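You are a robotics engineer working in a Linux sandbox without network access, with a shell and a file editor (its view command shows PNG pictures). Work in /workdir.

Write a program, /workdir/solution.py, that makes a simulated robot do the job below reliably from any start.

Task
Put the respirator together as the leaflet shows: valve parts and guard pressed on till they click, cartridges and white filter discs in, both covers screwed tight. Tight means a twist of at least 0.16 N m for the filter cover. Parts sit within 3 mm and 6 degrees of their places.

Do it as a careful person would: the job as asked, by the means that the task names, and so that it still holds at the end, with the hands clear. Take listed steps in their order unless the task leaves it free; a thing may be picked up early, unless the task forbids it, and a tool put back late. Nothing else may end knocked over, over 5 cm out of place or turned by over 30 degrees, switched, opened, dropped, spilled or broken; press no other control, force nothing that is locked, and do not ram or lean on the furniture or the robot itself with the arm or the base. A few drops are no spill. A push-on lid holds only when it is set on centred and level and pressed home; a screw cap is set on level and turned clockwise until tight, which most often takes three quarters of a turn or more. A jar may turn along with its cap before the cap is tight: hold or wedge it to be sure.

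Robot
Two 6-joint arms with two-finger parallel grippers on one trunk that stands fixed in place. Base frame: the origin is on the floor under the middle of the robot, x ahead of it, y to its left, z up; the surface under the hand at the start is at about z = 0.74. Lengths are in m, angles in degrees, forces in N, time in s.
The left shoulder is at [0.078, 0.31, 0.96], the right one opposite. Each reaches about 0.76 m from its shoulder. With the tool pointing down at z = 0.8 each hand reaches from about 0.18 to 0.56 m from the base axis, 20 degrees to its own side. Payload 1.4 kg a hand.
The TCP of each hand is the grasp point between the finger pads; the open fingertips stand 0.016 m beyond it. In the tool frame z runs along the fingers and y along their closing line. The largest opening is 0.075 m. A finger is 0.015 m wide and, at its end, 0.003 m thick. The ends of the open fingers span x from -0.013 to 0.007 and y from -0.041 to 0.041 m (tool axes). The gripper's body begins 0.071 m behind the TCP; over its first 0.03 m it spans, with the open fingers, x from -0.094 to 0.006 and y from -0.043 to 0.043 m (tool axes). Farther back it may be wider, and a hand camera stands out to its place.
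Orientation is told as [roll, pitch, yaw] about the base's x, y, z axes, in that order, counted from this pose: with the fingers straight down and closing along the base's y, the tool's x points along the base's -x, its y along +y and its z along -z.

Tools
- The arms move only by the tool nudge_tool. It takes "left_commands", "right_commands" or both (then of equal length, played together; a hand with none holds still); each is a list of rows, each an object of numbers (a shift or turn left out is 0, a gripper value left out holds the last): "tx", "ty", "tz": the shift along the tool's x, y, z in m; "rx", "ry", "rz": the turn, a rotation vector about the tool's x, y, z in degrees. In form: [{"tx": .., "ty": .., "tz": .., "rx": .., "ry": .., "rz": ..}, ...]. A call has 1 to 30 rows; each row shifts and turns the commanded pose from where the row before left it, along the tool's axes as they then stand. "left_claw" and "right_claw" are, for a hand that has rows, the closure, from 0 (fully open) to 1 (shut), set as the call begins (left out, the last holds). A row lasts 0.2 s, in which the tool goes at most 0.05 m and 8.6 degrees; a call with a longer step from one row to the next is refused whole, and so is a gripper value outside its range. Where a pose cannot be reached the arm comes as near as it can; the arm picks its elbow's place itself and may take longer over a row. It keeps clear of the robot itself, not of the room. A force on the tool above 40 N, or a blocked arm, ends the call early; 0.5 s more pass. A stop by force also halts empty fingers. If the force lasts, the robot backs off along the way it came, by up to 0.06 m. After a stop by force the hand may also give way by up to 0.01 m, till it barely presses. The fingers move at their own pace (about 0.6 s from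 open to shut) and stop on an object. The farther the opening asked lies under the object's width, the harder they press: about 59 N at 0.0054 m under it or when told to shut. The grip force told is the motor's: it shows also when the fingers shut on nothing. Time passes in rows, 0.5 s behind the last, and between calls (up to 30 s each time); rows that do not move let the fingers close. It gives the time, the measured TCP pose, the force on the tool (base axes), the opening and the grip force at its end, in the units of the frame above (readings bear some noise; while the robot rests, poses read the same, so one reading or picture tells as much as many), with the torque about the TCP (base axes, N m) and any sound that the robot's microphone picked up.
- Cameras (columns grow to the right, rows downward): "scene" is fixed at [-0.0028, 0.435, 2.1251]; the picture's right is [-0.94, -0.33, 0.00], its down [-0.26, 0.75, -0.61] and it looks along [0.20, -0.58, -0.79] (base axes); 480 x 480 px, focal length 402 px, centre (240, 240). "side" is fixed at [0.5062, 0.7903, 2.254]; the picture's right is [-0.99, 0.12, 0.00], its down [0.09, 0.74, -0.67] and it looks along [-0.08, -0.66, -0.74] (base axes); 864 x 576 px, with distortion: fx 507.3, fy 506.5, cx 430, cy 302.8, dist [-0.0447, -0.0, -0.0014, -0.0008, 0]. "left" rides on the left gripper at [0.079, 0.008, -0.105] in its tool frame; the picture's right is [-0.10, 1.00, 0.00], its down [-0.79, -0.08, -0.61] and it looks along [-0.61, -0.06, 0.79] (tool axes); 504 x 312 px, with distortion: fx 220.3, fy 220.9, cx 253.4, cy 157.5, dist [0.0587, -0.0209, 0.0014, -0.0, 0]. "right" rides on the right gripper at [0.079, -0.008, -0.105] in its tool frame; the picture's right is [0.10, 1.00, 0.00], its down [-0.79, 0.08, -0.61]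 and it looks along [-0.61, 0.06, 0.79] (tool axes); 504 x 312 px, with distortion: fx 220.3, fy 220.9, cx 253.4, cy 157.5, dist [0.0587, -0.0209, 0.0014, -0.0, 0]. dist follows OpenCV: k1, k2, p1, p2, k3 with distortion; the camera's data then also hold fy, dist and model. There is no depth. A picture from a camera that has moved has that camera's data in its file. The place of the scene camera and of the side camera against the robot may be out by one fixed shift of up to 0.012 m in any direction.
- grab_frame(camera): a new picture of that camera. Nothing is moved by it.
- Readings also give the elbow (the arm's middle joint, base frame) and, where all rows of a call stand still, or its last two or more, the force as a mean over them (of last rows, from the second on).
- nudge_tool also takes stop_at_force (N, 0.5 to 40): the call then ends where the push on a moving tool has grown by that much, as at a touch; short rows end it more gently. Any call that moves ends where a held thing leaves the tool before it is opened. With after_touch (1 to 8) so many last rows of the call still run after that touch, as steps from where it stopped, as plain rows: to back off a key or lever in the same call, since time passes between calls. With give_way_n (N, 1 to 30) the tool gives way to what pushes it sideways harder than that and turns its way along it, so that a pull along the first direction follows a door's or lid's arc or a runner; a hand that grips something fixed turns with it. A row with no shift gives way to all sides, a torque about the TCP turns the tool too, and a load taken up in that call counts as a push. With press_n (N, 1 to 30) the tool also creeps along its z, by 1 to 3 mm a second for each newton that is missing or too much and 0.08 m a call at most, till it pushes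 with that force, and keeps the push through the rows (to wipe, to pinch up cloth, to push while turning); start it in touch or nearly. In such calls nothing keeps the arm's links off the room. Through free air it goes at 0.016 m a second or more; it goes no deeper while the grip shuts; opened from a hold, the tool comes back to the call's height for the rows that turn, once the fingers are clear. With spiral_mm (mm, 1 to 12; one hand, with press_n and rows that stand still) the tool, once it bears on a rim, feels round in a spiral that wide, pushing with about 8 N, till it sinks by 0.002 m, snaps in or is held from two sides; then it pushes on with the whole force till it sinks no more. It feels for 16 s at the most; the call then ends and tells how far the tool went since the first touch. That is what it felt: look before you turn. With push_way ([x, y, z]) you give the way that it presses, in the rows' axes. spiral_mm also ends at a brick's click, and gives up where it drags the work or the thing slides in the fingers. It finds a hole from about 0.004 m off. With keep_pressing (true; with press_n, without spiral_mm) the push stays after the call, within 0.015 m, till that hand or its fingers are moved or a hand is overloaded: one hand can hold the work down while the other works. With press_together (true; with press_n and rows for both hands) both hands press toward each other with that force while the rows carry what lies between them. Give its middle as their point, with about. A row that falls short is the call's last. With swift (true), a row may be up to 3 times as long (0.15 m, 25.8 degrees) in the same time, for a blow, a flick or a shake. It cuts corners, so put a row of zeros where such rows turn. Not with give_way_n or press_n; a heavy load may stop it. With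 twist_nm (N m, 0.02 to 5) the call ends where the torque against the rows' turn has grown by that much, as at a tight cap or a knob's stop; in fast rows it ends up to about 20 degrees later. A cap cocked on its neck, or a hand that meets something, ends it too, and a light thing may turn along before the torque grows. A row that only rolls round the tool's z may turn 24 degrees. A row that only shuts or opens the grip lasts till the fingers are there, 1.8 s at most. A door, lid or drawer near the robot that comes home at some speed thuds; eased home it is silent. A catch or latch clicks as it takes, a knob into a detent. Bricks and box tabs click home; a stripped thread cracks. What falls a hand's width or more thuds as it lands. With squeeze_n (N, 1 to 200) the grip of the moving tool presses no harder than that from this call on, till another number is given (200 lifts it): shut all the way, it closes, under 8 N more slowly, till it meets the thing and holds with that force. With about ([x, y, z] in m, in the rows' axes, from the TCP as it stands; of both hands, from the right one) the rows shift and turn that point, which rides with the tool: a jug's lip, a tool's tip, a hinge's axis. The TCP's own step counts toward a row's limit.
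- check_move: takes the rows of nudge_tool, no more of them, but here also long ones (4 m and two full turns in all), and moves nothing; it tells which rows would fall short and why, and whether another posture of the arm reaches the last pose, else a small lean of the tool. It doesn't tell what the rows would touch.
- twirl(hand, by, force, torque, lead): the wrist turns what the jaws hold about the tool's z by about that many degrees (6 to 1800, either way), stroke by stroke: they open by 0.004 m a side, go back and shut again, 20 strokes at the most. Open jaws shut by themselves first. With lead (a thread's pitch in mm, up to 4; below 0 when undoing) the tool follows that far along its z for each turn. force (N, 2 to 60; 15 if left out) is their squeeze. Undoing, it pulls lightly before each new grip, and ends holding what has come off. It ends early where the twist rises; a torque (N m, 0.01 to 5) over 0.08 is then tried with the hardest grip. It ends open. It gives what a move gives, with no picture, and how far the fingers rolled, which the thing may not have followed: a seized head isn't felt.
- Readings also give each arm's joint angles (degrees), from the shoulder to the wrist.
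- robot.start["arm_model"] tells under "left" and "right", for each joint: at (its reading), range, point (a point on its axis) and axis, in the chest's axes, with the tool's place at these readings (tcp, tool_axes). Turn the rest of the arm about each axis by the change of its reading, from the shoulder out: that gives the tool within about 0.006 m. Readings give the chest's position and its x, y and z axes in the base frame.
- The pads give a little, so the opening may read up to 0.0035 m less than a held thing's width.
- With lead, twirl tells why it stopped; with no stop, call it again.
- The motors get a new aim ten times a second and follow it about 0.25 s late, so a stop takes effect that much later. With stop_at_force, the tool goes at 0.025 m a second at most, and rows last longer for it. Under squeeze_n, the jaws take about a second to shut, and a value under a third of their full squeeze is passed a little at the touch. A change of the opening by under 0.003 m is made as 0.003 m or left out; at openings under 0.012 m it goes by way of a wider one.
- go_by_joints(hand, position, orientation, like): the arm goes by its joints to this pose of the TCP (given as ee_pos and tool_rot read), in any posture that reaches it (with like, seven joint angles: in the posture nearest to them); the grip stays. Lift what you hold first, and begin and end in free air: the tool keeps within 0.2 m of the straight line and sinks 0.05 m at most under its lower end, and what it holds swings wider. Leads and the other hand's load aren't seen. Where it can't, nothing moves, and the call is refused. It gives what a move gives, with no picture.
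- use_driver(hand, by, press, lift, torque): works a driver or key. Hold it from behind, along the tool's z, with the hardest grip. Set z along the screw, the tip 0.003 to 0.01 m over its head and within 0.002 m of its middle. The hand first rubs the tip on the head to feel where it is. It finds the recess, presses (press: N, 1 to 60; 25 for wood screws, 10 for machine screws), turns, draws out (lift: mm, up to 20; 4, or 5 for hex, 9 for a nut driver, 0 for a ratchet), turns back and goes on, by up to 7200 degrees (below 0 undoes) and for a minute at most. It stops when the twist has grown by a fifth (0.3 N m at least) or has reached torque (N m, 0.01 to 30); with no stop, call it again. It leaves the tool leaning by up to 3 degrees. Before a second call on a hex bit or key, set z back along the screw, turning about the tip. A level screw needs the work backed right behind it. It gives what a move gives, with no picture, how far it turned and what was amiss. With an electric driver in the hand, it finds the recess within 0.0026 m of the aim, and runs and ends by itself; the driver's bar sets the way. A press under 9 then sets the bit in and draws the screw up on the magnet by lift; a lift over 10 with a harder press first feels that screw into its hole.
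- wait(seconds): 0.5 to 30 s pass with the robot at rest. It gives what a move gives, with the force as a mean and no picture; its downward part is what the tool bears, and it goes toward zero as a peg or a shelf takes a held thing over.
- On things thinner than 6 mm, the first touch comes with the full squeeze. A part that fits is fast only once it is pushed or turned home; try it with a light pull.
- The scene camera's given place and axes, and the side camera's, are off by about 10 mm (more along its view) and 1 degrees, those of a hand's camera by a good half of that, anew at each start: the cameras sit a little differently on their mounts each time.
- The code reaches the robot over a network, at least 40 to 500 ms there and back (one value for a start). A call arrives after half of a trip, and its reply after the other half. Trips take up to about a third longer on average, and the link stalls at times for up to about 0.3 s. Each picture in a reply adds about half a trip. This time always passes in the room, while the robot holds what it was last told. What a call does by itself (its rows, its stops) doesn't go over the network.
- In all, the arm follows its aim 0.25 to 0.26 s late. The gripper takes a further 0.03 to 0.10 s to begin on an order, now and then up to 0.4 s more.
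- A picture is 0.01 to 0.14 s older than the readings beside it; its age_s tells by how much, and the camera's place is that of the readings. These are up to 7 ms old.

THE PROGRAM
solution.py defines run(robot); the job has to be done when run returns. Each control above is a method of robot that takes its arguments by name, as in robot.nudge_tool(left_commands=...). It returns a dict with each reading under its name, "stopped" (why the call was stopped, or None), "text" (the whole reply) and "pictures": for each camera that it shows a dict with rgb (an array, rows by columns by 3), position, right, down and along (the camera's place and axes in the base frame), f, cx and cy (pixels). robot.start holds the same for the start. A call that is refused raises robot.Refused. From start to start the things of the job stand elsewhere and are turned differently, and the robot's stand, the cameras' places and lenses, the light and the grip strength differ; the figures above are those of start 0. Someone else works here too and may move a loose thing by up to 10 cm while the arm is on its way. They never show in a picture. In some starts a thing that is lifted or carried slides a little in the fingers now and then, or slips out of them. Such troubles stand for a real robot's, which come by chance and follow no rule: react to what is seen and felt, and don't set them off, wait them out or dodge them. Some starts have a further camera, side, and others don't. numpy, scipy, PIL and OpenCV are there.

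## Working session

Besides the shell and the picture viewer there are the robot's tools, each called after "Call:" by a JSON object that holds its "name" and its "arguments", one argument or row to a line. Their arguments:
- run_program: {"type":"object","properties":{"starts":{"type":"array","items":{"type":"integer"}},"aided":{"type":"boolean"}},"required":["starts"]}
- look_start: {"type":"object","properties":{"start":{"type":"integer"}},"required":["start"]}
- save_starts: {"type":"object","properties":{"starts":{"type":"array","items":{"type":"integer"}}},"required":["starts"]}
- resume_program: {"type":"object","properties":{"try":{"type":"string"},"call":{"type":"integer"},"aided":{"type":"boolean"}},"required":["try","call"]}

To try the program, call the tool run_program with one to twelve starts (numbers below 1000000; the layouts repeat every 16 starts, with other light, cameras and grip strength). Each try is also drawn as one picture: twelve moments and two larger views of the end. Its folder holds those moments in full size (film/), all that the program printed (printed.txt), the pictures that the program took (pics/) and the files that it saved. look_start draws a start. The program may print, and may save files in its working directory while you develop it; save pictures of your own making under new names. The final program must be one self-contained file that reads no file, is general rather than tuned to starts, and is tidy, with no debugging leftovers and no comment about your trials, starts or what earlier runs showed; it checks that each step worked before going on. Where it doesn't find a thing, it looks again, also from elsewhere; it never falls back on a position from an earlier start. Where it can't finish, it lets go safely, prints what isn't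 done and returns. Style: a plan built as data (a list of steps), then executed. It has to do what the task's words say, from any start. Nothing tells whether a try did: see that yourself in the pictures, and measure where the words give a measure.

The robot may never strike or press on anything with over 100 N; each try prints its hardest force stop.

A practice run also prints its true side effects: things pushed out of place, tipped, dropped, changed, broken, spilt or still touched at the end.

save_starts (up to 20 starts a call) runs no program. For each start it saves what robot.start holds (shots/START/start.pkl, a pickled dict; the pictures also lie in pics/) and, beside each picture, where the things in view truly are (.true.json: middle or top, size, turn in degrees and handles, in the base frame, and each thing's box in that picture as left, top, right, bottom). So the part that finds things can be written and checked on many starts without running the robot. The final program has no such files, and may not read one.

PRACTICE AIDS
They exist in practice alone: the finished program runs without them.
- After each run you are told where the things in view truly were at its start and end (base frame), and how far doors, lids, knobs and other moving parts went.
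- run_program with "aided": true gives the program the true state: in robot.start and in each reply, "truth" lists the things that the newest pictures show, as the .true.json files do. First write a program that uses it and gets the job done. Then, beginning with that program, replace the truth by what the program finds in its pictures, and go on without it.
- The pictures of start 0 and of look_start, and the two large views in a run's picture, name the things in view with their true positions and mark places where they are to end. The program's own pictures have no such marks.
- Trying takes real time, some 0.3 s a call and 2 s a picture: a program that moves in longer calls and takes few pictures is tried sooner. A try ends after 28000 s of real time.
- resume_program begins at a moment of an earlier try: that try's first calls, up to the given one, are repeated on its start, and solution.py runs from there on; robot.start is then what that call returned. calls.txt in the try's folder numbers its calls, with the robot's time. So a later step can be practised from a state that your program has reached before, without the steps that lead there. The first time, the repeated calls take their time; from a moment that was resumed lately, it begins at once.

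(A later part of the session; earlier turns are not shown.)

```bash
cd /workdir && cat src/c_filter.py src/d_sight.py
```

```text
# ---------------------------------------------------------------- what is known, and how well

JOINT_PLAY = np.array([0.15, 0, 0, 0, 0.08, 0.06]) * DEG
JOINT_DOUBT = np.array([1.5, 3, 3, 3, 1.5, 4]) * DEG


def doubt(shift_mm, turn_deg):
    """Six standard deviations; each argument is one number or three."""
    return np.r_[np.ones(3) * shift_mm * MM, np.ones(3) * turn_deg * DEG]


DRIFT = doubt(1.2, 0.2)


def camera_mount(hand):
    s = -SIDE[hand]
    axes = np.array([[0.098 * s, 0.995, 0], [-0.787, 0.077 * s, -0.612], [-0.609, 0.060 * s, 0.791]])
    return Pose([0.079, -0.008 * s, -0.105], Rotation.from_matrix(axes.T).as_matrix())


def carried(jacobian, offset):
    """The Jacobian of a frame that rides at this offset on another."""
    return np.vstack([jacobian[:3] - skew(offset) @ jacobian[3:], jacobian[3:]])


def turned(R, jacobian):
    return np.vstack([R @ jacobian[:3], R @ jacobian[3:]])


class Frame:
    """Something whose pose against its parent (None: the base) is estimated."""

    def __init__(self, belief, pose, sigmas, parent=None):
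        self.belief, self.local, self.parent = belief, pose, parent
        self.slot = belief.enrol(self, sigmas)

    def correct(self, step):
        self.local = self.local.nudged(step)

    @property
    def pose(self):
        return self.parent.pose @ self.local if self.parent else self.local

    def locate(self):
        """Its pose in the base frame, and how that changes with the filter's state."""
        base, jacobian = self.parent.locate() if self.parent else (Pose(), self.belief.blank())
        pose = base @ self.local
        jacobian = carried(jacobian, pose.t - base.t)
        jacobian[:, self.slot] += turned(base.R, np.eye(6))
        return pose, jacobian

    def against(self, frame):
        """The same in another frame's axes."""
        pose, jacobian = self.locate()
        if frame is None:
            return pose, jacobian
        base, other = frame.locate()
        return base.inv() @ pose, turned(base.R.T, jacobian - carried(other, pose.t - base.t))

    def spread(self, frame=None):
        jacobian = self.against(frame)[1]
        return jacobian @ self.belief.cov @ jacobian.T

    def hand_to(self, parent):
        """From now on it rides on another parent."""
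        self.local, jacobian = self.against(parent)
        self.parent = parent
        change = np.eye(len(self.belief.cov))
        change[self.slot] = jacobian
        self.belief.cov = change @ self.belief.cov @ change.T

    def loosen(self, sigmas):
        """It may have moved by about this much along its parent's axes."""
        self.belief.cov[self.slot, self.slot] += np.diag(sigmas ** 2)

    def restart(self, pose, sigmas, parent=None):
        self.local, self.parent = pose, parent
        self.belief.cov[self.slot, :] = self.belief.cov[:, self.slot] = 0
        self.loosen(sigmas)


class Tool(Frame):
    """Where a hand truly is: its joints' readings, their offsets, their play and a slow drift."""

    def __init__(self, belief, hand, q):
        self.belief, self.hand, self.parent = belief, hand, None
        self.slot = belief.enrol(self, np.r_[JOINT_DOUBT, DRIFT])
        self.q, self.play, self.error = q, np.zeros(6), np.zeros(12)
        self.opening = 0.075
        self.camera = Frame(belief, camera_mount(hand), doubt(5, 0.6), self)

    def correct(self, step):
        self.error = self.error + step

    @property
    def pose(self):
        return forward(self.hand, self.q + self.error[:6] - self.play)[0].nudged(self.error[6:])

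    def locate(self):
        pose, by_joint, _ = forward(self.hand, self.q + self.error[:6] - self.play)
        jacobian = self.belief.blank()
        jacobian[:, self.slot] = np.hstack([by_joint, np.eye(6)])
        return pose.nudged(self.error[6:]), jacobian

    def loosen(self, sigmas):
        self.belief.cov[self.slot, self.slot] += np.diag(np.r_[np.zeros(6), sigmas ** 2])

    def moved_to(self, q):
        kept = np.exp(-norm(q - self.q) / 0.8)
        self.play = np.clip(self.play + q - self.q, -JOINT_PLAY, JOINT_PLAY)
        self.q = q
        drift = slice(self.slot.start + 6, self.slot.stop)
        self.error[6:] *= kept
        self.belief.cov[drift, :] *= kept
        self.belief.cov[:, drift] *= kept
        self.loosen(DRIFT * np.sqrt(1 - kept ** 2))

    def joints_for(self, pose):
        """What the joints read when the hand is truly at this pose, and the stretch left."""
        q, stretch = inverse(self.hand, pose.nudged(-self.error[6:]))
        return q - self.error[:6] + self.play, stretch


class Part(Frame):
    """A part of the respirator; its frame lies in the middle of its foot."""

    def __init__(self, belief, kind):
        super().__init__(belief, Pose(), np.zeros(6))
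        self.kind = kind
        self.seen = 0       # in how many pictures since it was found; 0 while its place is unknown
        self.missed = 0     # in how many pictures in a row it should have shown, and did not
        self.site = None    # where on the facepiece it has been fitted
        self.firm = False   # whether it is done with, and counts as a piece of the facepiece
        self.turned = 0.0   # how far it has been screwed on
        self.tight = False

    @property
    def middle(self):
        return self.pose(UP * HEIGHT[self.kind] / 2)

    @property
    def squash(self):
        """The matrix by which the fingers flatten it."""
        if self.kind not in RUBBER or not isinstance(self.parent, Tool):
            return np.eye(3)
        closing = self.local.R[1]
        return np.eye(3) - np.clip(1 - self.parent.opening / KNOB, 0, 0.8) * np.outer(closing, closing)


class Belief:
    """An extended Kalman filter over all frames."""

    def __init__(self):
        self.cov = np.zeros((0, 0))
        self.frames = []

    @property
    def parts(self):
        """The parts whose places are known."""
        return [frame for frame in self.frames if isinstance(frame, Part) and frame.seen]

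    def snapshot(self):
        return self.cov.copy(), [dict(vars(frame)) for frame in self.frames]

    def restore(self, snapshot):
        self.cov = snapshot[0]
        for frame, state in zip(self.frames, snapshot[1]):
            vars(frame).update(state)

    def blank(self):
        return np.zeros((6, len(self.cov)))

    def enrol(self, frame, sigmas):
        slot = slice(len(self.cov), len(self.cov) + len(sigmas))
        self.cov = np.pad(self.cov, (0, len(sigmas)))
        self.cov[slot, slot] = np.diag(sigmas ** 2)
        self.frames.append(frame)
        return slot

    def observe(self, thing, frame, pose, rows, values=0.0):
        """Takes in that rows @ (the step from 'pose' to the thing's pose in the frame) = values, give or take 1."""
        total = np.zeros(len(self.cov))
        for _ in range(2):
            now, jacobian = thing.against(frame)
            H = rows @ jacobian
            gain = np.linalg.solve(H @ self.cov @ H.T + np.eye(len(H)), H @ self.cov).T
            step = gain @ (values - rows @ pose.step_to(now) + H @ total) - total
            for each in self.frames:
                each.correct(step[each.slot])
            total += step
        rest = np.eye(len(self.cov)) - gain @ H
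        self.cov = rest @ self.cov @ rest.T + gain @ gain.T

# ---------------------------------------------------------------- measuring in pictures

def sample(image, pixels, how=cv2.INTER_LINEAR):
    return cv2.remap(image, pixels.astype(np.float32), None, how, borderMode=cv2.BORDER_REPLICATE)


class View:
    """One picture of a hand camera."""

    def __init__(self, tool, picture, tools):
        self.tool, self.camera, self.belief = tool, tool.camera, tool.belief
        self.rgb = picture["rgb"].astype(np.float32)
        self.size = np.array(self.rgb.shape[1::-1])
        self.focal = np.array([picture["f"], picture.get("fy", picture["f"])])
        self.centre = np.array([picture["cx"], picture["cy"]]) - 0.5
        self.dist = np.array(picture.get("dist", np.zeros(5)), float)
        self.tools, self.q = tools, tool.q
        self.blind = np.zeros(self.rgb.shape[:2], np.uint8)
        self.found = {}     # for each thing, which points of its outline were found

    @property
    def eye(self):
        """Where the camera was, by what is known of the arm now."""
        return forward(self.tool.hand, self.q + self.tool.error[:6])[0] @ self.camera.local

    def project(self, points):
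        """Pixels of points given in the camera's frame."""
        x, y = np.moveaxis(points[..., :2] / np.maximum(points[..., 2:], 0.004), -1, 0)
        k1, k2, p1, p2, k3 = self.dist
        r = np.minimum(x * x + y * y, 2.2)
        scale = 1 + r * (k1 + r * (k2 + r * k3)) + np.clip(2 * (p1 * y + p2 * x), -0.02, 0.02)
        return np.stack([x * scale + p2 * r, y * scale + p1 * r], -1) * self.focal + self.centre

    def rays(self, pixels):
        """Directions in the camera's frame."""
        rays = np.c_[(pixels - self.centre) / self.focal, np.ones(len(pixels))]
        for _ in range(4):
            rays[:, :2] += (pixels - self.project(rays)) / self.focal
        return rays

    def flow(self, pose, points):
        """Pixels of a thing's points, and how they move with a step of its pose in the camera's frame."""
        pixels = self.project(pose(points))
        moves = [self.project(pose.nudged(step * 1e-5)(points)) - pixels for step in np.eye(6)]
        return pixels, np.stack(moves, -1) * 1e5

    def mask_hands(self):
        """Blinds the picture where a hand or the other arm is in the way."""
        self.blind[:] = 0
        to_camera = self.camera.pose.inv()
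        for tool in self.tools:
            lumps = hand_hulls(tool.hand, tool.opening)
            if tool is self.tool:
                lumps = map(tool.pose, lumps[:4] + [box((-94, -62, -130), (7, 62, -60))])
            else:
                joints = forward(tool.hand, tool.q + tool.error[:6])[2]
                cube = box((-35,) * 3, (35,) * 3)
                lumps = [*map(tool.pose, lumps + [box((-10, -30, -150), (100, 30, -85))]),
                         *(np.vstack([joints[i] + cube, joints[j] + cube]) for i, j in ((1, 2), (2, 3), (3, 5)))]
            for lump in lumps:
                points = to_camera(filled(lump, 6))
                points = points[points[:, 2] > 0.008]
                if len(points) > 2:
                    cv2.fillConvexPoly(self.blind, cv2.convexHull(self.project(points).round().astype(np.int32)), 1)
        self.blind[[0, -1]] = self.blind[:, [0, -1]] = 1
        self.blind = cv2.dilate(self.blind, np.ones((7, 7), np.uint8))

    def open_at(self, pixels):
        return sample(self.blind, pixels.reshape(len(pixels), -1, 2), cv2.INTER_NEAREST).reshape(pixels.shape[:-1]) == 0

    def cast(self, rays, own=None, own_pose=None):
        """For rays in the camera's frame: how far they go, what stuff they meet and whether it is the own part's."""
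        far, stuff, mine = np.full(len(rays), np.inf), np.full(len(rays), ELSE), np.zeros(len(rays), bool)
        units = rays / np.linalg.norm(rays, axis=1, keepdims=True)
        to_camera = self.camera.pose.inv()
        for part in self.belief.parts:
            riding = part.firm and part.parent is own
            pose = own_pose if part is own else own_pose @ part.local if riding else to_camera @ part.pose
            middle = pose(UP * HEIGHT[part.kind] / 2)
            near = np.flatnonzero(middle @ middle - (units @ middle) ** 2 < RADIUS[part.kind] ** 2 * 1.2
                                  + HEIGHT[part.kind] ** 2 / 4)
            unsquash = np.linalg.inv(part.squash)
            for lathe in SHAPES[part.kind] if len(near) else ():
                t, met = lathe.hit(pose.inv().t @ unsquash, rays[near] @ pose.R @ unsquash)
                first = t < far[near]
                far[near[first]], stuff[near[first]], mine[near[first]] = t[first], met[first], part is own or riding
        return far, stuff, mine

    def normals(self, pose, points, tangents):
        along = self.project(pose(points + 1e-5 * tangents)) - self.project(pose(points))
        return along[:, ::-1] * [1, -1] / np.maximum(np.linalg.norm(along, axis=1, keepdims=True), 1e-12)

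    def outline(self, part, pose):
        """The borders of a part that should show at this pose in the camera's frame: their points,
        their normals in the picture, pointing away from the telling stuff, and that stuff."""
        spacing = 3 * max(pose.t[2], 0.08) / self.focal[0]
        points, tangents = [], []
        for piece in [part] + [each for each in self.belief.parts if each.firm and each.parent is part]:
            local = Pose() if piece is part else piece.local
            for lathe in SHAPES[piece.kind]:
                places, ways = lathe.outline(np.linalg.solve(piece.squash, (pose @ local).inv().t), spacing)
                points.append(local(places @ piece.squash))
                tangents.append(ways @ piece.squash @ local.R.T)
        points, tangents = np.vstack(points), np.vstack(tangents)
        pixels, normals = self.project(pose(points)), self.normals(pose, points, tangents)
        inside = (pose(points)[:, 2] > 0.02) & (np.abs(pixels - self.centre) < self.size / 2 + 20).all(1)
        points, pixels, normals = points[inside], pixels[inside], normals[inside]
        if not len(points):
            return points, normals, np.zeros(0, int)
        rays = np.vstack([pose(points), self.rays(pixels - 0.3 * normals), self.rays(pixels + 0.3 * normals)])
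        far, stuff, mine = (each.reshape(3, -1) for each in self.cast(rays, part, pose))
        behind = stuff[1] < stuff[2]
        shown = (far[0] > 0.992) & (stuff[1] != stuff[2]) & (mine[1] | mine[2])
        return points[shown], np.where(behind[:, None], normals, -normals)[shown], stuff[1:].min(0)[shown]

    def snap(self, pose, spread, points, normals, stuffs):
        """The step, among those that the spread allows, which lays an outline best onto the picture."""
        some = slice(None, None, 1 + len(points) // 90)
        points, normals, stuffs = points[some], normals[some], stuffs[some]
        pixels, flow = self.flow(pose, points)
        root = np.linalg.cholesky(spread + 1e-12 * np.eye(6))
        _, sizes, modes = np.linalg.svd((flow @ root).reshape(-1, 6) / np.sqrt(len(points)), full_matrices=False)
        steps, sizes = root @ modes[:4].T / sizes[:4], sizes[:4]
        best, reach = np.zeros(4), np.minimum(3.5 * sizes, 45)
        while reach.max() > 1.6:
            pitch = 1.0
            while np.prod(2 * (reach // pitch) + 1) > 2500:
                pitch *= 1.2
            grid = np.meshgrid(*[np.arange(-(r // pitch), r // pitch + 1) * pitch for r in reach])
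            tries = best + np.stack(grid, -1).reshape(-1, 4)
            places = pixels + np.einsum("nij,hj->hni", flow @ steps, tries)
            soft = cv2.GaussianBlur(self.rgb, (0, 0), 0.6 * pitch)
            aside = normals * max(1.2, 0.8 * pitch)
            fall = ((sample(soft, places - aside) - sample(soft, places + aside)) * CONTRAST[stuffs]).sum(-1)
            score = (np.tanh(fall / 20) * self.open_at(places)).mean(1) - 0.004 * ((tries / sizes) ** 2).sum(1)
            best, reach = tries[score.argmax()], np.minimum(reach, 1.5 * pitch)
        return steps @ best

    def borders(self, pixels, normals, stuffs, reach):
        """How far along each normal the nearest fitting border lies, and how strong it is."""
        offsets = np.arange(-reach - 1.5, reach + 1.6, 0.25)
        places = pixels[:, None] + offsets[:, None] * normals[:, None]
        profile = (sample(self.rgb, places, cv2.INTER_CUBIC) * CONTRAST[stuffs][:, None]).sum(-1)
        fall = -4 * gaussian_filter1d(profile, 2.5, axis=1, order=1, mode="nearest")[:, 5:-5]
        before, at, after = fall[:, :-2], fall[:, 1:-1], fall[:, 2:]
        offsets = offsets[6:-6]
        score = np.where((at > before) & (at >= after), at, 0) * np.exp(-0.5 * (offsets / reach) ** 2)
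        pick = np.arange(len(score)), score.argmax(1)
        bend = np.minimum(before[pick] - 2 * at[pick] + after[pick], -1e-6)
        found = offsets[pick[1]] + np.clip(0.125 * (before[pick] - after[pick]) / bend, -0.2, 0.2)
        return found, np.where(score[pick] > 2, at[pick], 0)

    def fit(self, thing, outline, sigmas=None, least=None, count=0):
        """Lays an outline onto the picture and tells the filter if enough of it is found: the more,
        the less sure its place was. Returns whether it was, or None where too little of it is in sight.
        With sigmas, it is sought only that far from its place; least and count are the share and the
        number of its points that must be found."""
        prior = thing.against(self.camera)[0]
        if sigmas is None:
            spread = thing.spread(self.camera)
        else:
            root = turned(self.camera.pose.R.T, np.diag(sigmas))
            spread = root @ root.T
        points, normals, stuffs = outline(prior)
        if len(points) < 10 or self.open_at(self.project(prior(points))).sum() < 10:
            return None
        flow = self.flow(prior, points)[1].reshape(-1, 6)
        unsure = np.sqrt(np.mean(np.sum(flow @ spread * flow, 1)))
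        least = least or np.interp(unsure, [1.5, 5], [0.5, 0.6] if len(points) > 150 else [0.55, 0.72])
        step = self.snap(prior, spread, points, normals, stuffs)
        points, normals, stuffs = outline(prior.nudged(step))
        if len(points) < 10:
            return None
        certainty = np.linalg.inv(spread + 1e-12 * np.eye(6))
        for reach in (3, 2.5, 1.75, 1.5):
            pose = prior.nudged(step)
            pixels, flow = self.flow(pose, points)
            offsets, strength = self.borders(pixels, normals, stuffs, reach)
            shown = self.open_at(pixels)
            # Besides the pose, each stuff may look a little too wide, and the whole a little shifted.
            slack = np.c_[(stuffs[:, None] == np.unique(stuffs)) * 0.35, normals * 0.2]
            rows = np.c_[np.einsum("ni,nij->nj", normals, flow), slack]
            weights = shown * np.clip(strength / 12, 0, 1) ** 2 / 0.45 ** 2 / (1 + (offsets / (0.35 * reach)) ** 2)
            A, b = rows.T * weights @ rows, rows.T * weights @ offsets
            through = A[:6, 6:] @ np.linalg.inv(A[6:, 6:] + np.eye(slack.shape[1]))
            A, b = A[:6, :6] - through @ A[6:, :6], b[:6] - through @ b[6:]
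            step = step + np.linalg.solve(A + certainty, b - certainty @ step)
        if shown.sum() < max(10, 0.25 * len(shown)):
            return None
        found = self.found[thing] = ((strength > 2.5) & (np.abs(offsets) < 1.1))[shown]
        if step @ certainty @ step > 45 or found.mean() < least or found.sum() < count:
            return False
        sizes, ways = np.linalg.eigh(A)
        sizes = np.sqrt(np.maximum(sizes, 1e-3))
        self.belief.observe(thing, self.camera, pose, (ways * sizes).T, ways.T @ b / sizes)
        return True

    def measure(self, part, *demands, **more):
        return self.fit(part, lambda pose: self.outline(part, pose), *demands, **more)

    def measure_fingers(self):
        """The empty, open fingers tell how the camera sits on its hand."""
        tool = self.tool
        stations = np.r_[np.linspace(0.05, 0.95, 14), 1.2, 1.5, 1.8, 2.5, np.linspace(3.08, 3.9, 8), np.linspace(4.1, 4.9, 12)]
        points, tangents = [], []
        for which, edges in enumerate(FINGER_EDGES):
            corners = finger_points(tool.hand, which, tool.opening, edges)
            along = np.diff(corners, axis=0)[stations.astype(int)]
            points.append(corners[stations.astype(int)] + along * (stations % 1)[:, None])
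            tangents.append(along * (1 - 2 * which) * SIDE[tool.hand])
        points, tangents = np.vstack(points), np.vstack(tangents)
        black = np.full(len(points), list(STUFFS).index("k"))
        self.blind[:] = 0
        self.fit(tool, lambda pose: (points, self.normals(pose, points, tangents), black))
        self.mask_hands()
```

```bash
cd /workdir && cat src/e_find.py src/f_move.py
```

```text
# ---------------------------------------------------------------- finding things in pictures

CELL = 2 * MM
GRID_X, GRID_Y = 0.1 + np.arange(350) * CELL, -0.6 + np.arange(600) * CELL
GRID = np.dstack(np.meshgrid(GRID_X, GRID_Y, indexing="ij"))
COMPASS = np.c_[np.cos(np.arange(16) * np.pi / 8), np.sin(np.arange(16) * np.pi / 8)]
# How a round thing stands out: the mix of log red, green and blue that is higher on it and by how much,
# the radii that show this colour, a radius just outside, and the heights of its top and its foot (mm).
LOOKS = {"blue": ((-0.3, -0.7, 1), 0.4, (0, 10), 20, 3, 0),
         "orange": ((1, -1, 0), 0.25, (0, 8), 18, 3, 0),
         "cover": ((-1, 1, 0), 0.5, (29,), 40, 32, 0),
         "white": ((0, 0, 1), 0.3, (0, 12, 23), 34, 3, -3),
         "seat": ((0, 0, 1), 0.2, (3, 13), 20, 14, 0),
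         "guard": ((-0.3, -0.4, -0.3), 0.4, (0, 16), 25, 33, 0),
         "cup": ((-1, 0, 0), 0.5, (14, 26), 37, 0, -34),
         "port": ((-1, 0, 0), 0.4, (6, 13), 24, 0, -20)}


def moved(image, offset):
    """A map whose cells hold what lies at this offset from them."""
    shift = np.float32([[1, 0, -offset[1] / CELL], [0, 1, -offset[0] / CELL]])
    return cv2.warpAffine(image, shift, image.shape[::-1], flags=cv2.INTER_NEAREST, borderValue=np.nan)


class Overhead:
    """A view laid flat, to search it for things that stand upright."""

    def __init__(self, view):
        self.view, self.eye = view, view.eye
        self.logs = np.log(view.rgb + 10)

    def flat(self, image, z, zoom=1):
        """The image on the plane at height z; not a number where it does not show that."""
        points = self.eye.inv()(np.insert(GRID[2::5, 2::5], 2, z, axis=2))
        pixels = cv2.resize(self.view.project(points).astype(np.float32), None, fx=5 * zoom, fy=5 * zoom)
        depth = cv2.resize(points[..., 2].astype(np.float32), None, fx=5 * zoom, fy=5 * zoom)
        hidden = (sample(self.view.blind, pixels, cv2.INTER_NEAREST) > 0) | (depth < 0.05) | (depth > 0.5)
        return np.where(hidden, np.float32("nan"), sample(image, pixels))

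    def rings(self, z):
        """How much the picture looks like circles within circles round each cell."""
        grey = self.flat(self.logs.mean(2), z, 2)
        slope = cv2.Sobel(grey, -1, 0, 1) + 1j * cv2.Sobel(grey, -1, 1, 0)
        with np.errstate(invalid="ignore"):
            grain = np.nan_to_num(slope ** 2 / (np.abs(slope) ** 2 + 0.15 ** 2))
        offsets = np.arange(-13, 14)[:, None] + 1j * np.arange(-13, 14)
        kernel = (np.abs(np.abs(offsets) - 7.5) < 5) * np.exp(2j * np.angle(offsets))
        return sum(cv2.filter2D(cv2.resize(part(grain), None, fx=0.5, fy=0.5, interpolation=cv2.INTER_AREA), -1, part(kernel))
                   for part in (np.real, np.imag)) / np.abs(kernel).sum()

    def likeness(self, kind, z):
        """For each cell, from 0 to about 1: how much it looks as if such a thing stood there with its foot at z."""
        if kind == "cartridge":
            return self.rings(z + HEIGHT[kind]) / 0.6
        mix, step, inner, outer, top, foot = LOOKS[kind]
        colour = self.logs @ np.float32(mix)
        upper, lower = self.flat(colour, z + top * MM), self.flat(colour, z + foot * MM)
        total, count = 0, 0
        for way in COMPASS * MM:
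            inside = np.min([moved(upper, way * radius) for radius in inner], 0)
            facing = (self.eye.t[0] - GRID_X[:, None]) * way[0] + (self.eye.t[1] - GRID_Y) * way[1] > 0
            rise = inside - np.where(facing, moved(lower, way * outer), moved(upper, way * outer))
            total, count = total + np.nan_to_num(np.clip(rise / step, 0, 1)), count + np.isfinite(rise)
        return cv2.GaussianBlur(total / np.maximum(count, 14), (0, 0), 1)

    def places(self, kind):
        """The likeliest poses of a loose part."""
        z = BOARD_Z + (0.005 if kind == "white" else -0.001)
        score = self.likeness(kind, z)
        peaks = (score >= 0.72) & (score == cv2.dilate(score, np.ones((21, 21))))
        return [Pose([*place, z]) for place in GRID[peaks][np.argsort(-score[peaks])[:4]]]

    def facepiece_places(self, tops):
        """The likeliest pose of the facepiece, given for each site what shows there and at what height."""
        maps = {top: self.likeness(top[0], BOARD_Z + top[1]) for top in set(tops.values())}
        best, places = 0.6, []
        for yaw in np.arange(0, 360, 5) * DEG:
            turn = rot(UP * yaw)
            scores = np.nan_to_num([moved(maps[top], turn @ SITES[site]) for site, top in tops.items()])
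            score = (scores.sum(0) + scores.min(0)) / 4
            if score.max() > best:
                best, places = score.max(), [Pose([*GRID.reshape(-1, 2)[score.argmax()], BOARD_Z], turn)]
        return places


def find_furniture(views):
    """From the survey's views: the board's pose, and a height map of all that stays in its place."""
    stack = np.array([[each.flat(each.logs[..., colour].copy(), BOARD_Z) for colour in range(3)]
                      for each in map(Overhead, views)])
    red, green, blue = np.ma.median(np.ma.masked_invalid(stack), axis=0).filled(0)
    wood, best = np.clip(red - blue, 0.1, 0.4), -np.inf
    offsets = np.dstack(np.meshgrid(np.arange(-110, 111), np.arange(-180, 181), indexing="ij")) * CELL
    for yaw in np.arange(-12, 12.1, 0.5) * DEG:
        turn = rot(UP * yaw)
        kernel = np.float32((np.abs(offsets @ turn[:2, :2]) < BOARD_HALF).all(2))
        score = cv2.filter2D(wood, -1, kernel / kernel.sum(), borderType=cv2.BORDER_CONSTANT)
        if score.max() > best:
            best, board = score.max(), Pose([*GRID.reshape(-1, 2)[score.argmax()], BOARD_Z], turn)

    local = (GRID - board.t[:2]) @ board.R[:2, :2]
    on_board = (np.abs(local) < BOARD_HALF).all(2)
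    heights = np.where(on_board, BOARD_Z, TABLE_Z)
    for place, radius in BOARD_STANDS:
        heights[np.linalg.norm(local - place, axis=2) < radius] = STAND_Z
    heights[GRID_X < BODY_FRONT] = BODY_TOP

    behind = (local[..., 0] > BOARD_HALF[0] + 0.004) & (np.abs(local[..., 1]) < 0.35)
    paper = cv2.morphologyEx(np.uint8(behind & (blue > np.median(green[on_board]) - 0.08)), cv2.MORPH_OPEN, np.ones((5, 25)))
    x, y = local[(paper > 0) if paper.sum() > 1500 else behind].T
    foot = np.percentile(x, 0.5)
    ends = np.percentile(y[x < foot + 0.03], [0, 100]) + [-0.01, 0.01]
    slope = np.clip((local[..., 0] - foot) / np.tan(LEAFLET_LEAN), 0, 0.27)
    leaflet = TABLE_Z + slope * (local[..., 1] > ends[0]) * (local[..., 1] < ends[1])
    return board, np.float32(np.maximum(heights, leaflet))

# ---------------------------------------------------------------- moving

ROW_KEYS = ("tx", "ty", "tz", "rx", "ry", "rz")
JOINT_LAG = np.array([0.28, 0.85, 0.4, 0.38, 0.38, 0.33]) * DEG   # how far a joint trails its command
JOINT_SAG = np.array([0, 0.14, 0.08, 0.04, 0, 0]) * DEG
JOINT_STIFFNESS = np.array([80, 80, 80, 10, 10, 10.0])   # N m a radian
SHOULDER, WRIST = [1], [3, 4]                            # the joints that stick the least
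FULL_OPENING = 0.075
HOVER_Z = 0.91


class Trouble(Exception):
    """A step did not work out."""


def row(start, move):
    return dict(zip(ROW_KEYS, np.r_[move[:3] @ start.R, move[3:] @ start.R / DEG].tolist()))


class Arm:
    """Drives one arm. Poses given to it are true ones; 'command' is in terms of the readings."""

    def __init__(self, scene, hand):
        self.scene, self.hand = scene, hand
        self.command, self.command_known = read_pose(scene.reply, hand), False
        self.tool = Tool(scene.belief, hand, inverse(hand, self.command)[0])
        self.pivot = (arm_base(hand) + JOINT_POINTS[0])[:2]
        self.bias = np.zeros(6)         # what the last small turns of the joints fell short by
        self.held = None
        self.release = FULL_OPENING     # the opening that frees what it works on

    def reading(self, name):
        return self.scene.reply[f"{self.hand}_{name}"]

    def bearing(self, point):
        x, y = point[:2] - self.pivot
        return np.arctan2(y, x)

    def distance(self, points):
        return np.linalg.norm(points[..., :2] - self.pivot, axis=-1)

    def slack(self, pose):
        """By how many degrees a pose is within reach."""
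        q, stretch = self.tool.joints_for(pose)
        return min((q - JOINT_LOW).min() / DEG, (JOINT_HIGH - q).min() / DEG, stretch / MM - 3)

    def raised(self, pose, z=HOVER_Z):
        """A pose at no less than this height, leaning outward as much as it must to be in reach."""
        tries = [Pose([*pose.t[:2], max(pose.t[2], z)], rot(rot(UP * self.bearing(pose.t)) @ [0, -lean, 0]) @ pose.R)
                 for lean in np.arange(0, 25, 2) * DEG]
        return next((each for each in tries if self.slack(each) > 1.5), max(tries, key=self.slack))

    def clears_body(self, pose):
        """Whether the robot's own check lets the hand go down to this pose, with the other arm out of the way."""
        self.scene.park(self.scene.arms[OTHER[self.hand]])
        above, goal = (forward(self.hand, self.tool.joints_for(each)[0])[0] for each in (self.raised(pose), pose))
        rows = [row(self.command, self.command.step_to(above)), row(above, above.step_to(goal))]
        return "no clear posture" not in self.scene.robot.check_move(**{self.hand + "_commands": rows})["text"]

    def send(self, commands=(), still=1, opening=None, pace=1.0, may_stop=False, **options):
        """Runs the command through these poses; returns why the robot stopped, if it did and may."""
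        rows = []
        for goal in commands:
            move = self.command.step_to(goal)
            count = int(np.ceil(max(norm(move[:3]) / 0.04 / pace, norm(move[3:]) / (7.5 * DEG) / pace, 1)))
            for _ in range(count):
                rows.append(row(self.command, move / count))
                self.command = self.command.nudged(move / count)
        rows += [{}] * still
        if opening is not None:
            options[self.hand + "_claw"] = float(np.clip(1 - opening / FULL_OPENING, 0, 1))
        self.bias = np.zeros(6)
        for first in range(0, len(rows), 30):
            self.scene.call("nudge_tool", **{self.hand + "_commands": rows[first:first + 30]}, **options)
            why = self.halted(may_stop)
            if why:
                return why
        return None

    def send_exactly(self, command, may_stop=False):
        """Gives a command near the last one to the joints themselves; rows leave it some millimetres open."""
        turn = Rotation.from_matrix(command.R @ POINTING_DOWN).as_euler("xyz", degrees=True)
        like = np.insert(inverse(self.hand, command)[0] / DEG, 2, 0)
        try:
            self.scene.call("go_by_joints", hand=self.hand, position=command.t.tolist(), orientation=turn.tolist(),
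                            like=like.tolist())
        except self.scene.robot.Refused:
            return self.send([command], may_stop=may_stop)
        self.command, self.command_known = command, True
        return self.halted(may_stop)

    def halted(self, may_stop):
        """Why the last move ended early, if it did."""
        reply = self.scene.reply
        why = reply["stopped"] or next((key for key in reply if "out of reach" in key), None)
        if why:
            for arm in self.scene.arms.values() if reply["stopped"] else [self]:
                arm.command, arm.command_known = read_pose(reply, arm.hand), "now the measured one" in why
            if not may_stop:
                raise Trouble(f"the {self.hand} arm stopped: {why}")
        return why

    def aim(self, q, before):
        """The command under which the joints, coming from 'before', come to rest at q."""
        lag = JOINT_LAG * np.sign(q - before) * np.interp(np.abs(q - before) / DEG, [0.05, 0.06, 0.45], [0, 0.6, 1])
        return forward(self.hand, np.clip(q + lag - JOINT_SAG + self.bias, JOINT_LOW, JOINT_HIGH))[0]

    def line(self, pose, **options):
        """Straight to a pose."""
        if self.slack(pose) < -1:
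            raise Trouble(f"the {self.hand} arm does not reach")
        return self.send([self.aim(self.tool.joints_for(pose)[0], self.tool.q)], **options)

    def rise(self, z=HOVER_Z, pace=0.6):
        """Straight up; in free air the robot's command is then set anew if it is in doubt."""
        now = self.tool.pose
        if now.t[2] < z - 0.012:
            steps = [self.raised(now, height) for height in (min(now.t[2] + 0.03, z), z)]
            self.send([self.aim(self.tool.joints_for(pose)[0], self.tool.q) for pose in steps], pace=pace)
        lag = inverse(self.hand, self.command)[0] - self.tool.q
        if not self.command_known or np.abs(lag[[0, 4, 5]]).max() > 1.5 * DEG:
            self.relax()

    def travel(self, pose, z=HOVER_Z, **options):
        """Up to a safe height and over to above a pose, with all joints turning evenly."""
        self.rise(z)
        start, goal = self.tool.q, self.tool.joints_for(self.raised(pose, z))[0]
        if np.abs(goal - start).max() > 2 * DEG or options:
            count = int(np.abs(goal - start).max() / (6 * DEG)) + 1
            path = [forward(self.hand, start + (goal - start) * i / count)[0] for i in range(1, count)]
            self.send(path + [self.aim(goal, start)], **options)

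    def miss(self, pose, point):
        """By how much a point of the hand is off the place that it has at the given pose."""
        return pose(point) - self.tool.pose(point)

    def levers(self, point):
        """How a point of the hand moves with each joint."""
        now, jacobian, _ = forward(self.hand, self.tool.q)
        return carried(jacobian, now.R @ point)[:3]

    def turns_to(self, pose, point, joints, axes=np.eye(3)):
        """The turns of these joints that bring a point of the hand to its place at the pose, along these axes."""
        turns = np.zeros(6)
        turns[joints] = np.linalg.pinv(axes @ self.levers(point)[:, joints]) @ axes @ self.miss(pose, point)
        return turns

    def turn_joints(self, turns, point):
        """Turns joints by small angles, a few millimetres of the hand's way at a time."""
        start = self.tool.q
        goals = np.linspace(start, start + turns, int(norm(self.levers(point) @ turns) / (6 * MM)) + 2)[1:]
        for goal in goals:
            self.send_exactly(self.aim(goal, start))
        self.bias = np.clip(self.bias + 0.3 * (goals[-1] - self.tool.q), -JOINT_LAG, JOINT_LAG)

    def trim(self, pose, point, within=0.5 * MM, over=1.2 * MM, tries=8):
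        """Brings a point of the hand to its place at the pose, over a short way and with little force;
        it may stay 'over' too high and 2 mm too low."""
        for _ in range(tries):
            miss = self.miss(pose, point)
            if not -over < miss[2] < 2 * MM:
                self.turn_joints(self.turns_to(pose, point, SHOULDER + WRIST), point)
            elif norm(miss[:2]) > within:
                self.turn_joints(self.turns_to(pose, point, WRIST, np.eye(3)[:2]), point)
        return self.miss(pose, point)

    def line_up(self, pose, point, within=0.4 * MM, axes=None):
        """Turns the wrist until the shoulder alone would swing a point of the hand to its place at the pose,
        or until it is there along these axes. Tells whether it was so from the first."""
        for count in range(6):
            turns = self.turns_to(pose, point, SHOULDER + WRIST) if axes is None else self.turns_to(pose, point, WRIST, axes)
            turns[SHOULDER] = 0
            if norm(self.levers(point) @ turns) < within:
                break
            self.turn_joints(turns, point)
        return count == 0

    def sink(self, pose, point):
        """Swings a point of the hand down to its height at the pose. The shoulder moves in jerks, so it moves alone."""
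        for _ in range(3):
            if self.miss(pose, point)[2] < -MM:
                self.turn_joints(self.turns_to(pose, point, SHOULDER, UP[None]), point)

    def pushing(self, q, point, force):
        """The command under which the arm, held up at q, pushes with this force at a point of the hand."""
        now, jacobian, _ = forward(self.hand, q + self.tool.error[:6])
        torques = force @ carried(jacobian, now.R @ point)[:3]
        return forward(self.hand, np.clip(q - JOINT_SAG + torques / JOINT_STIFFNESS, JOINT_LOW, JOINT_HIGH))[0]

    def relax(self):
        """Stops pushing."""
        self.bias = np.zeros(6)
        self.send_exactly(self.aim(self.tool.q, self.tool.q), may_stop=True)
```

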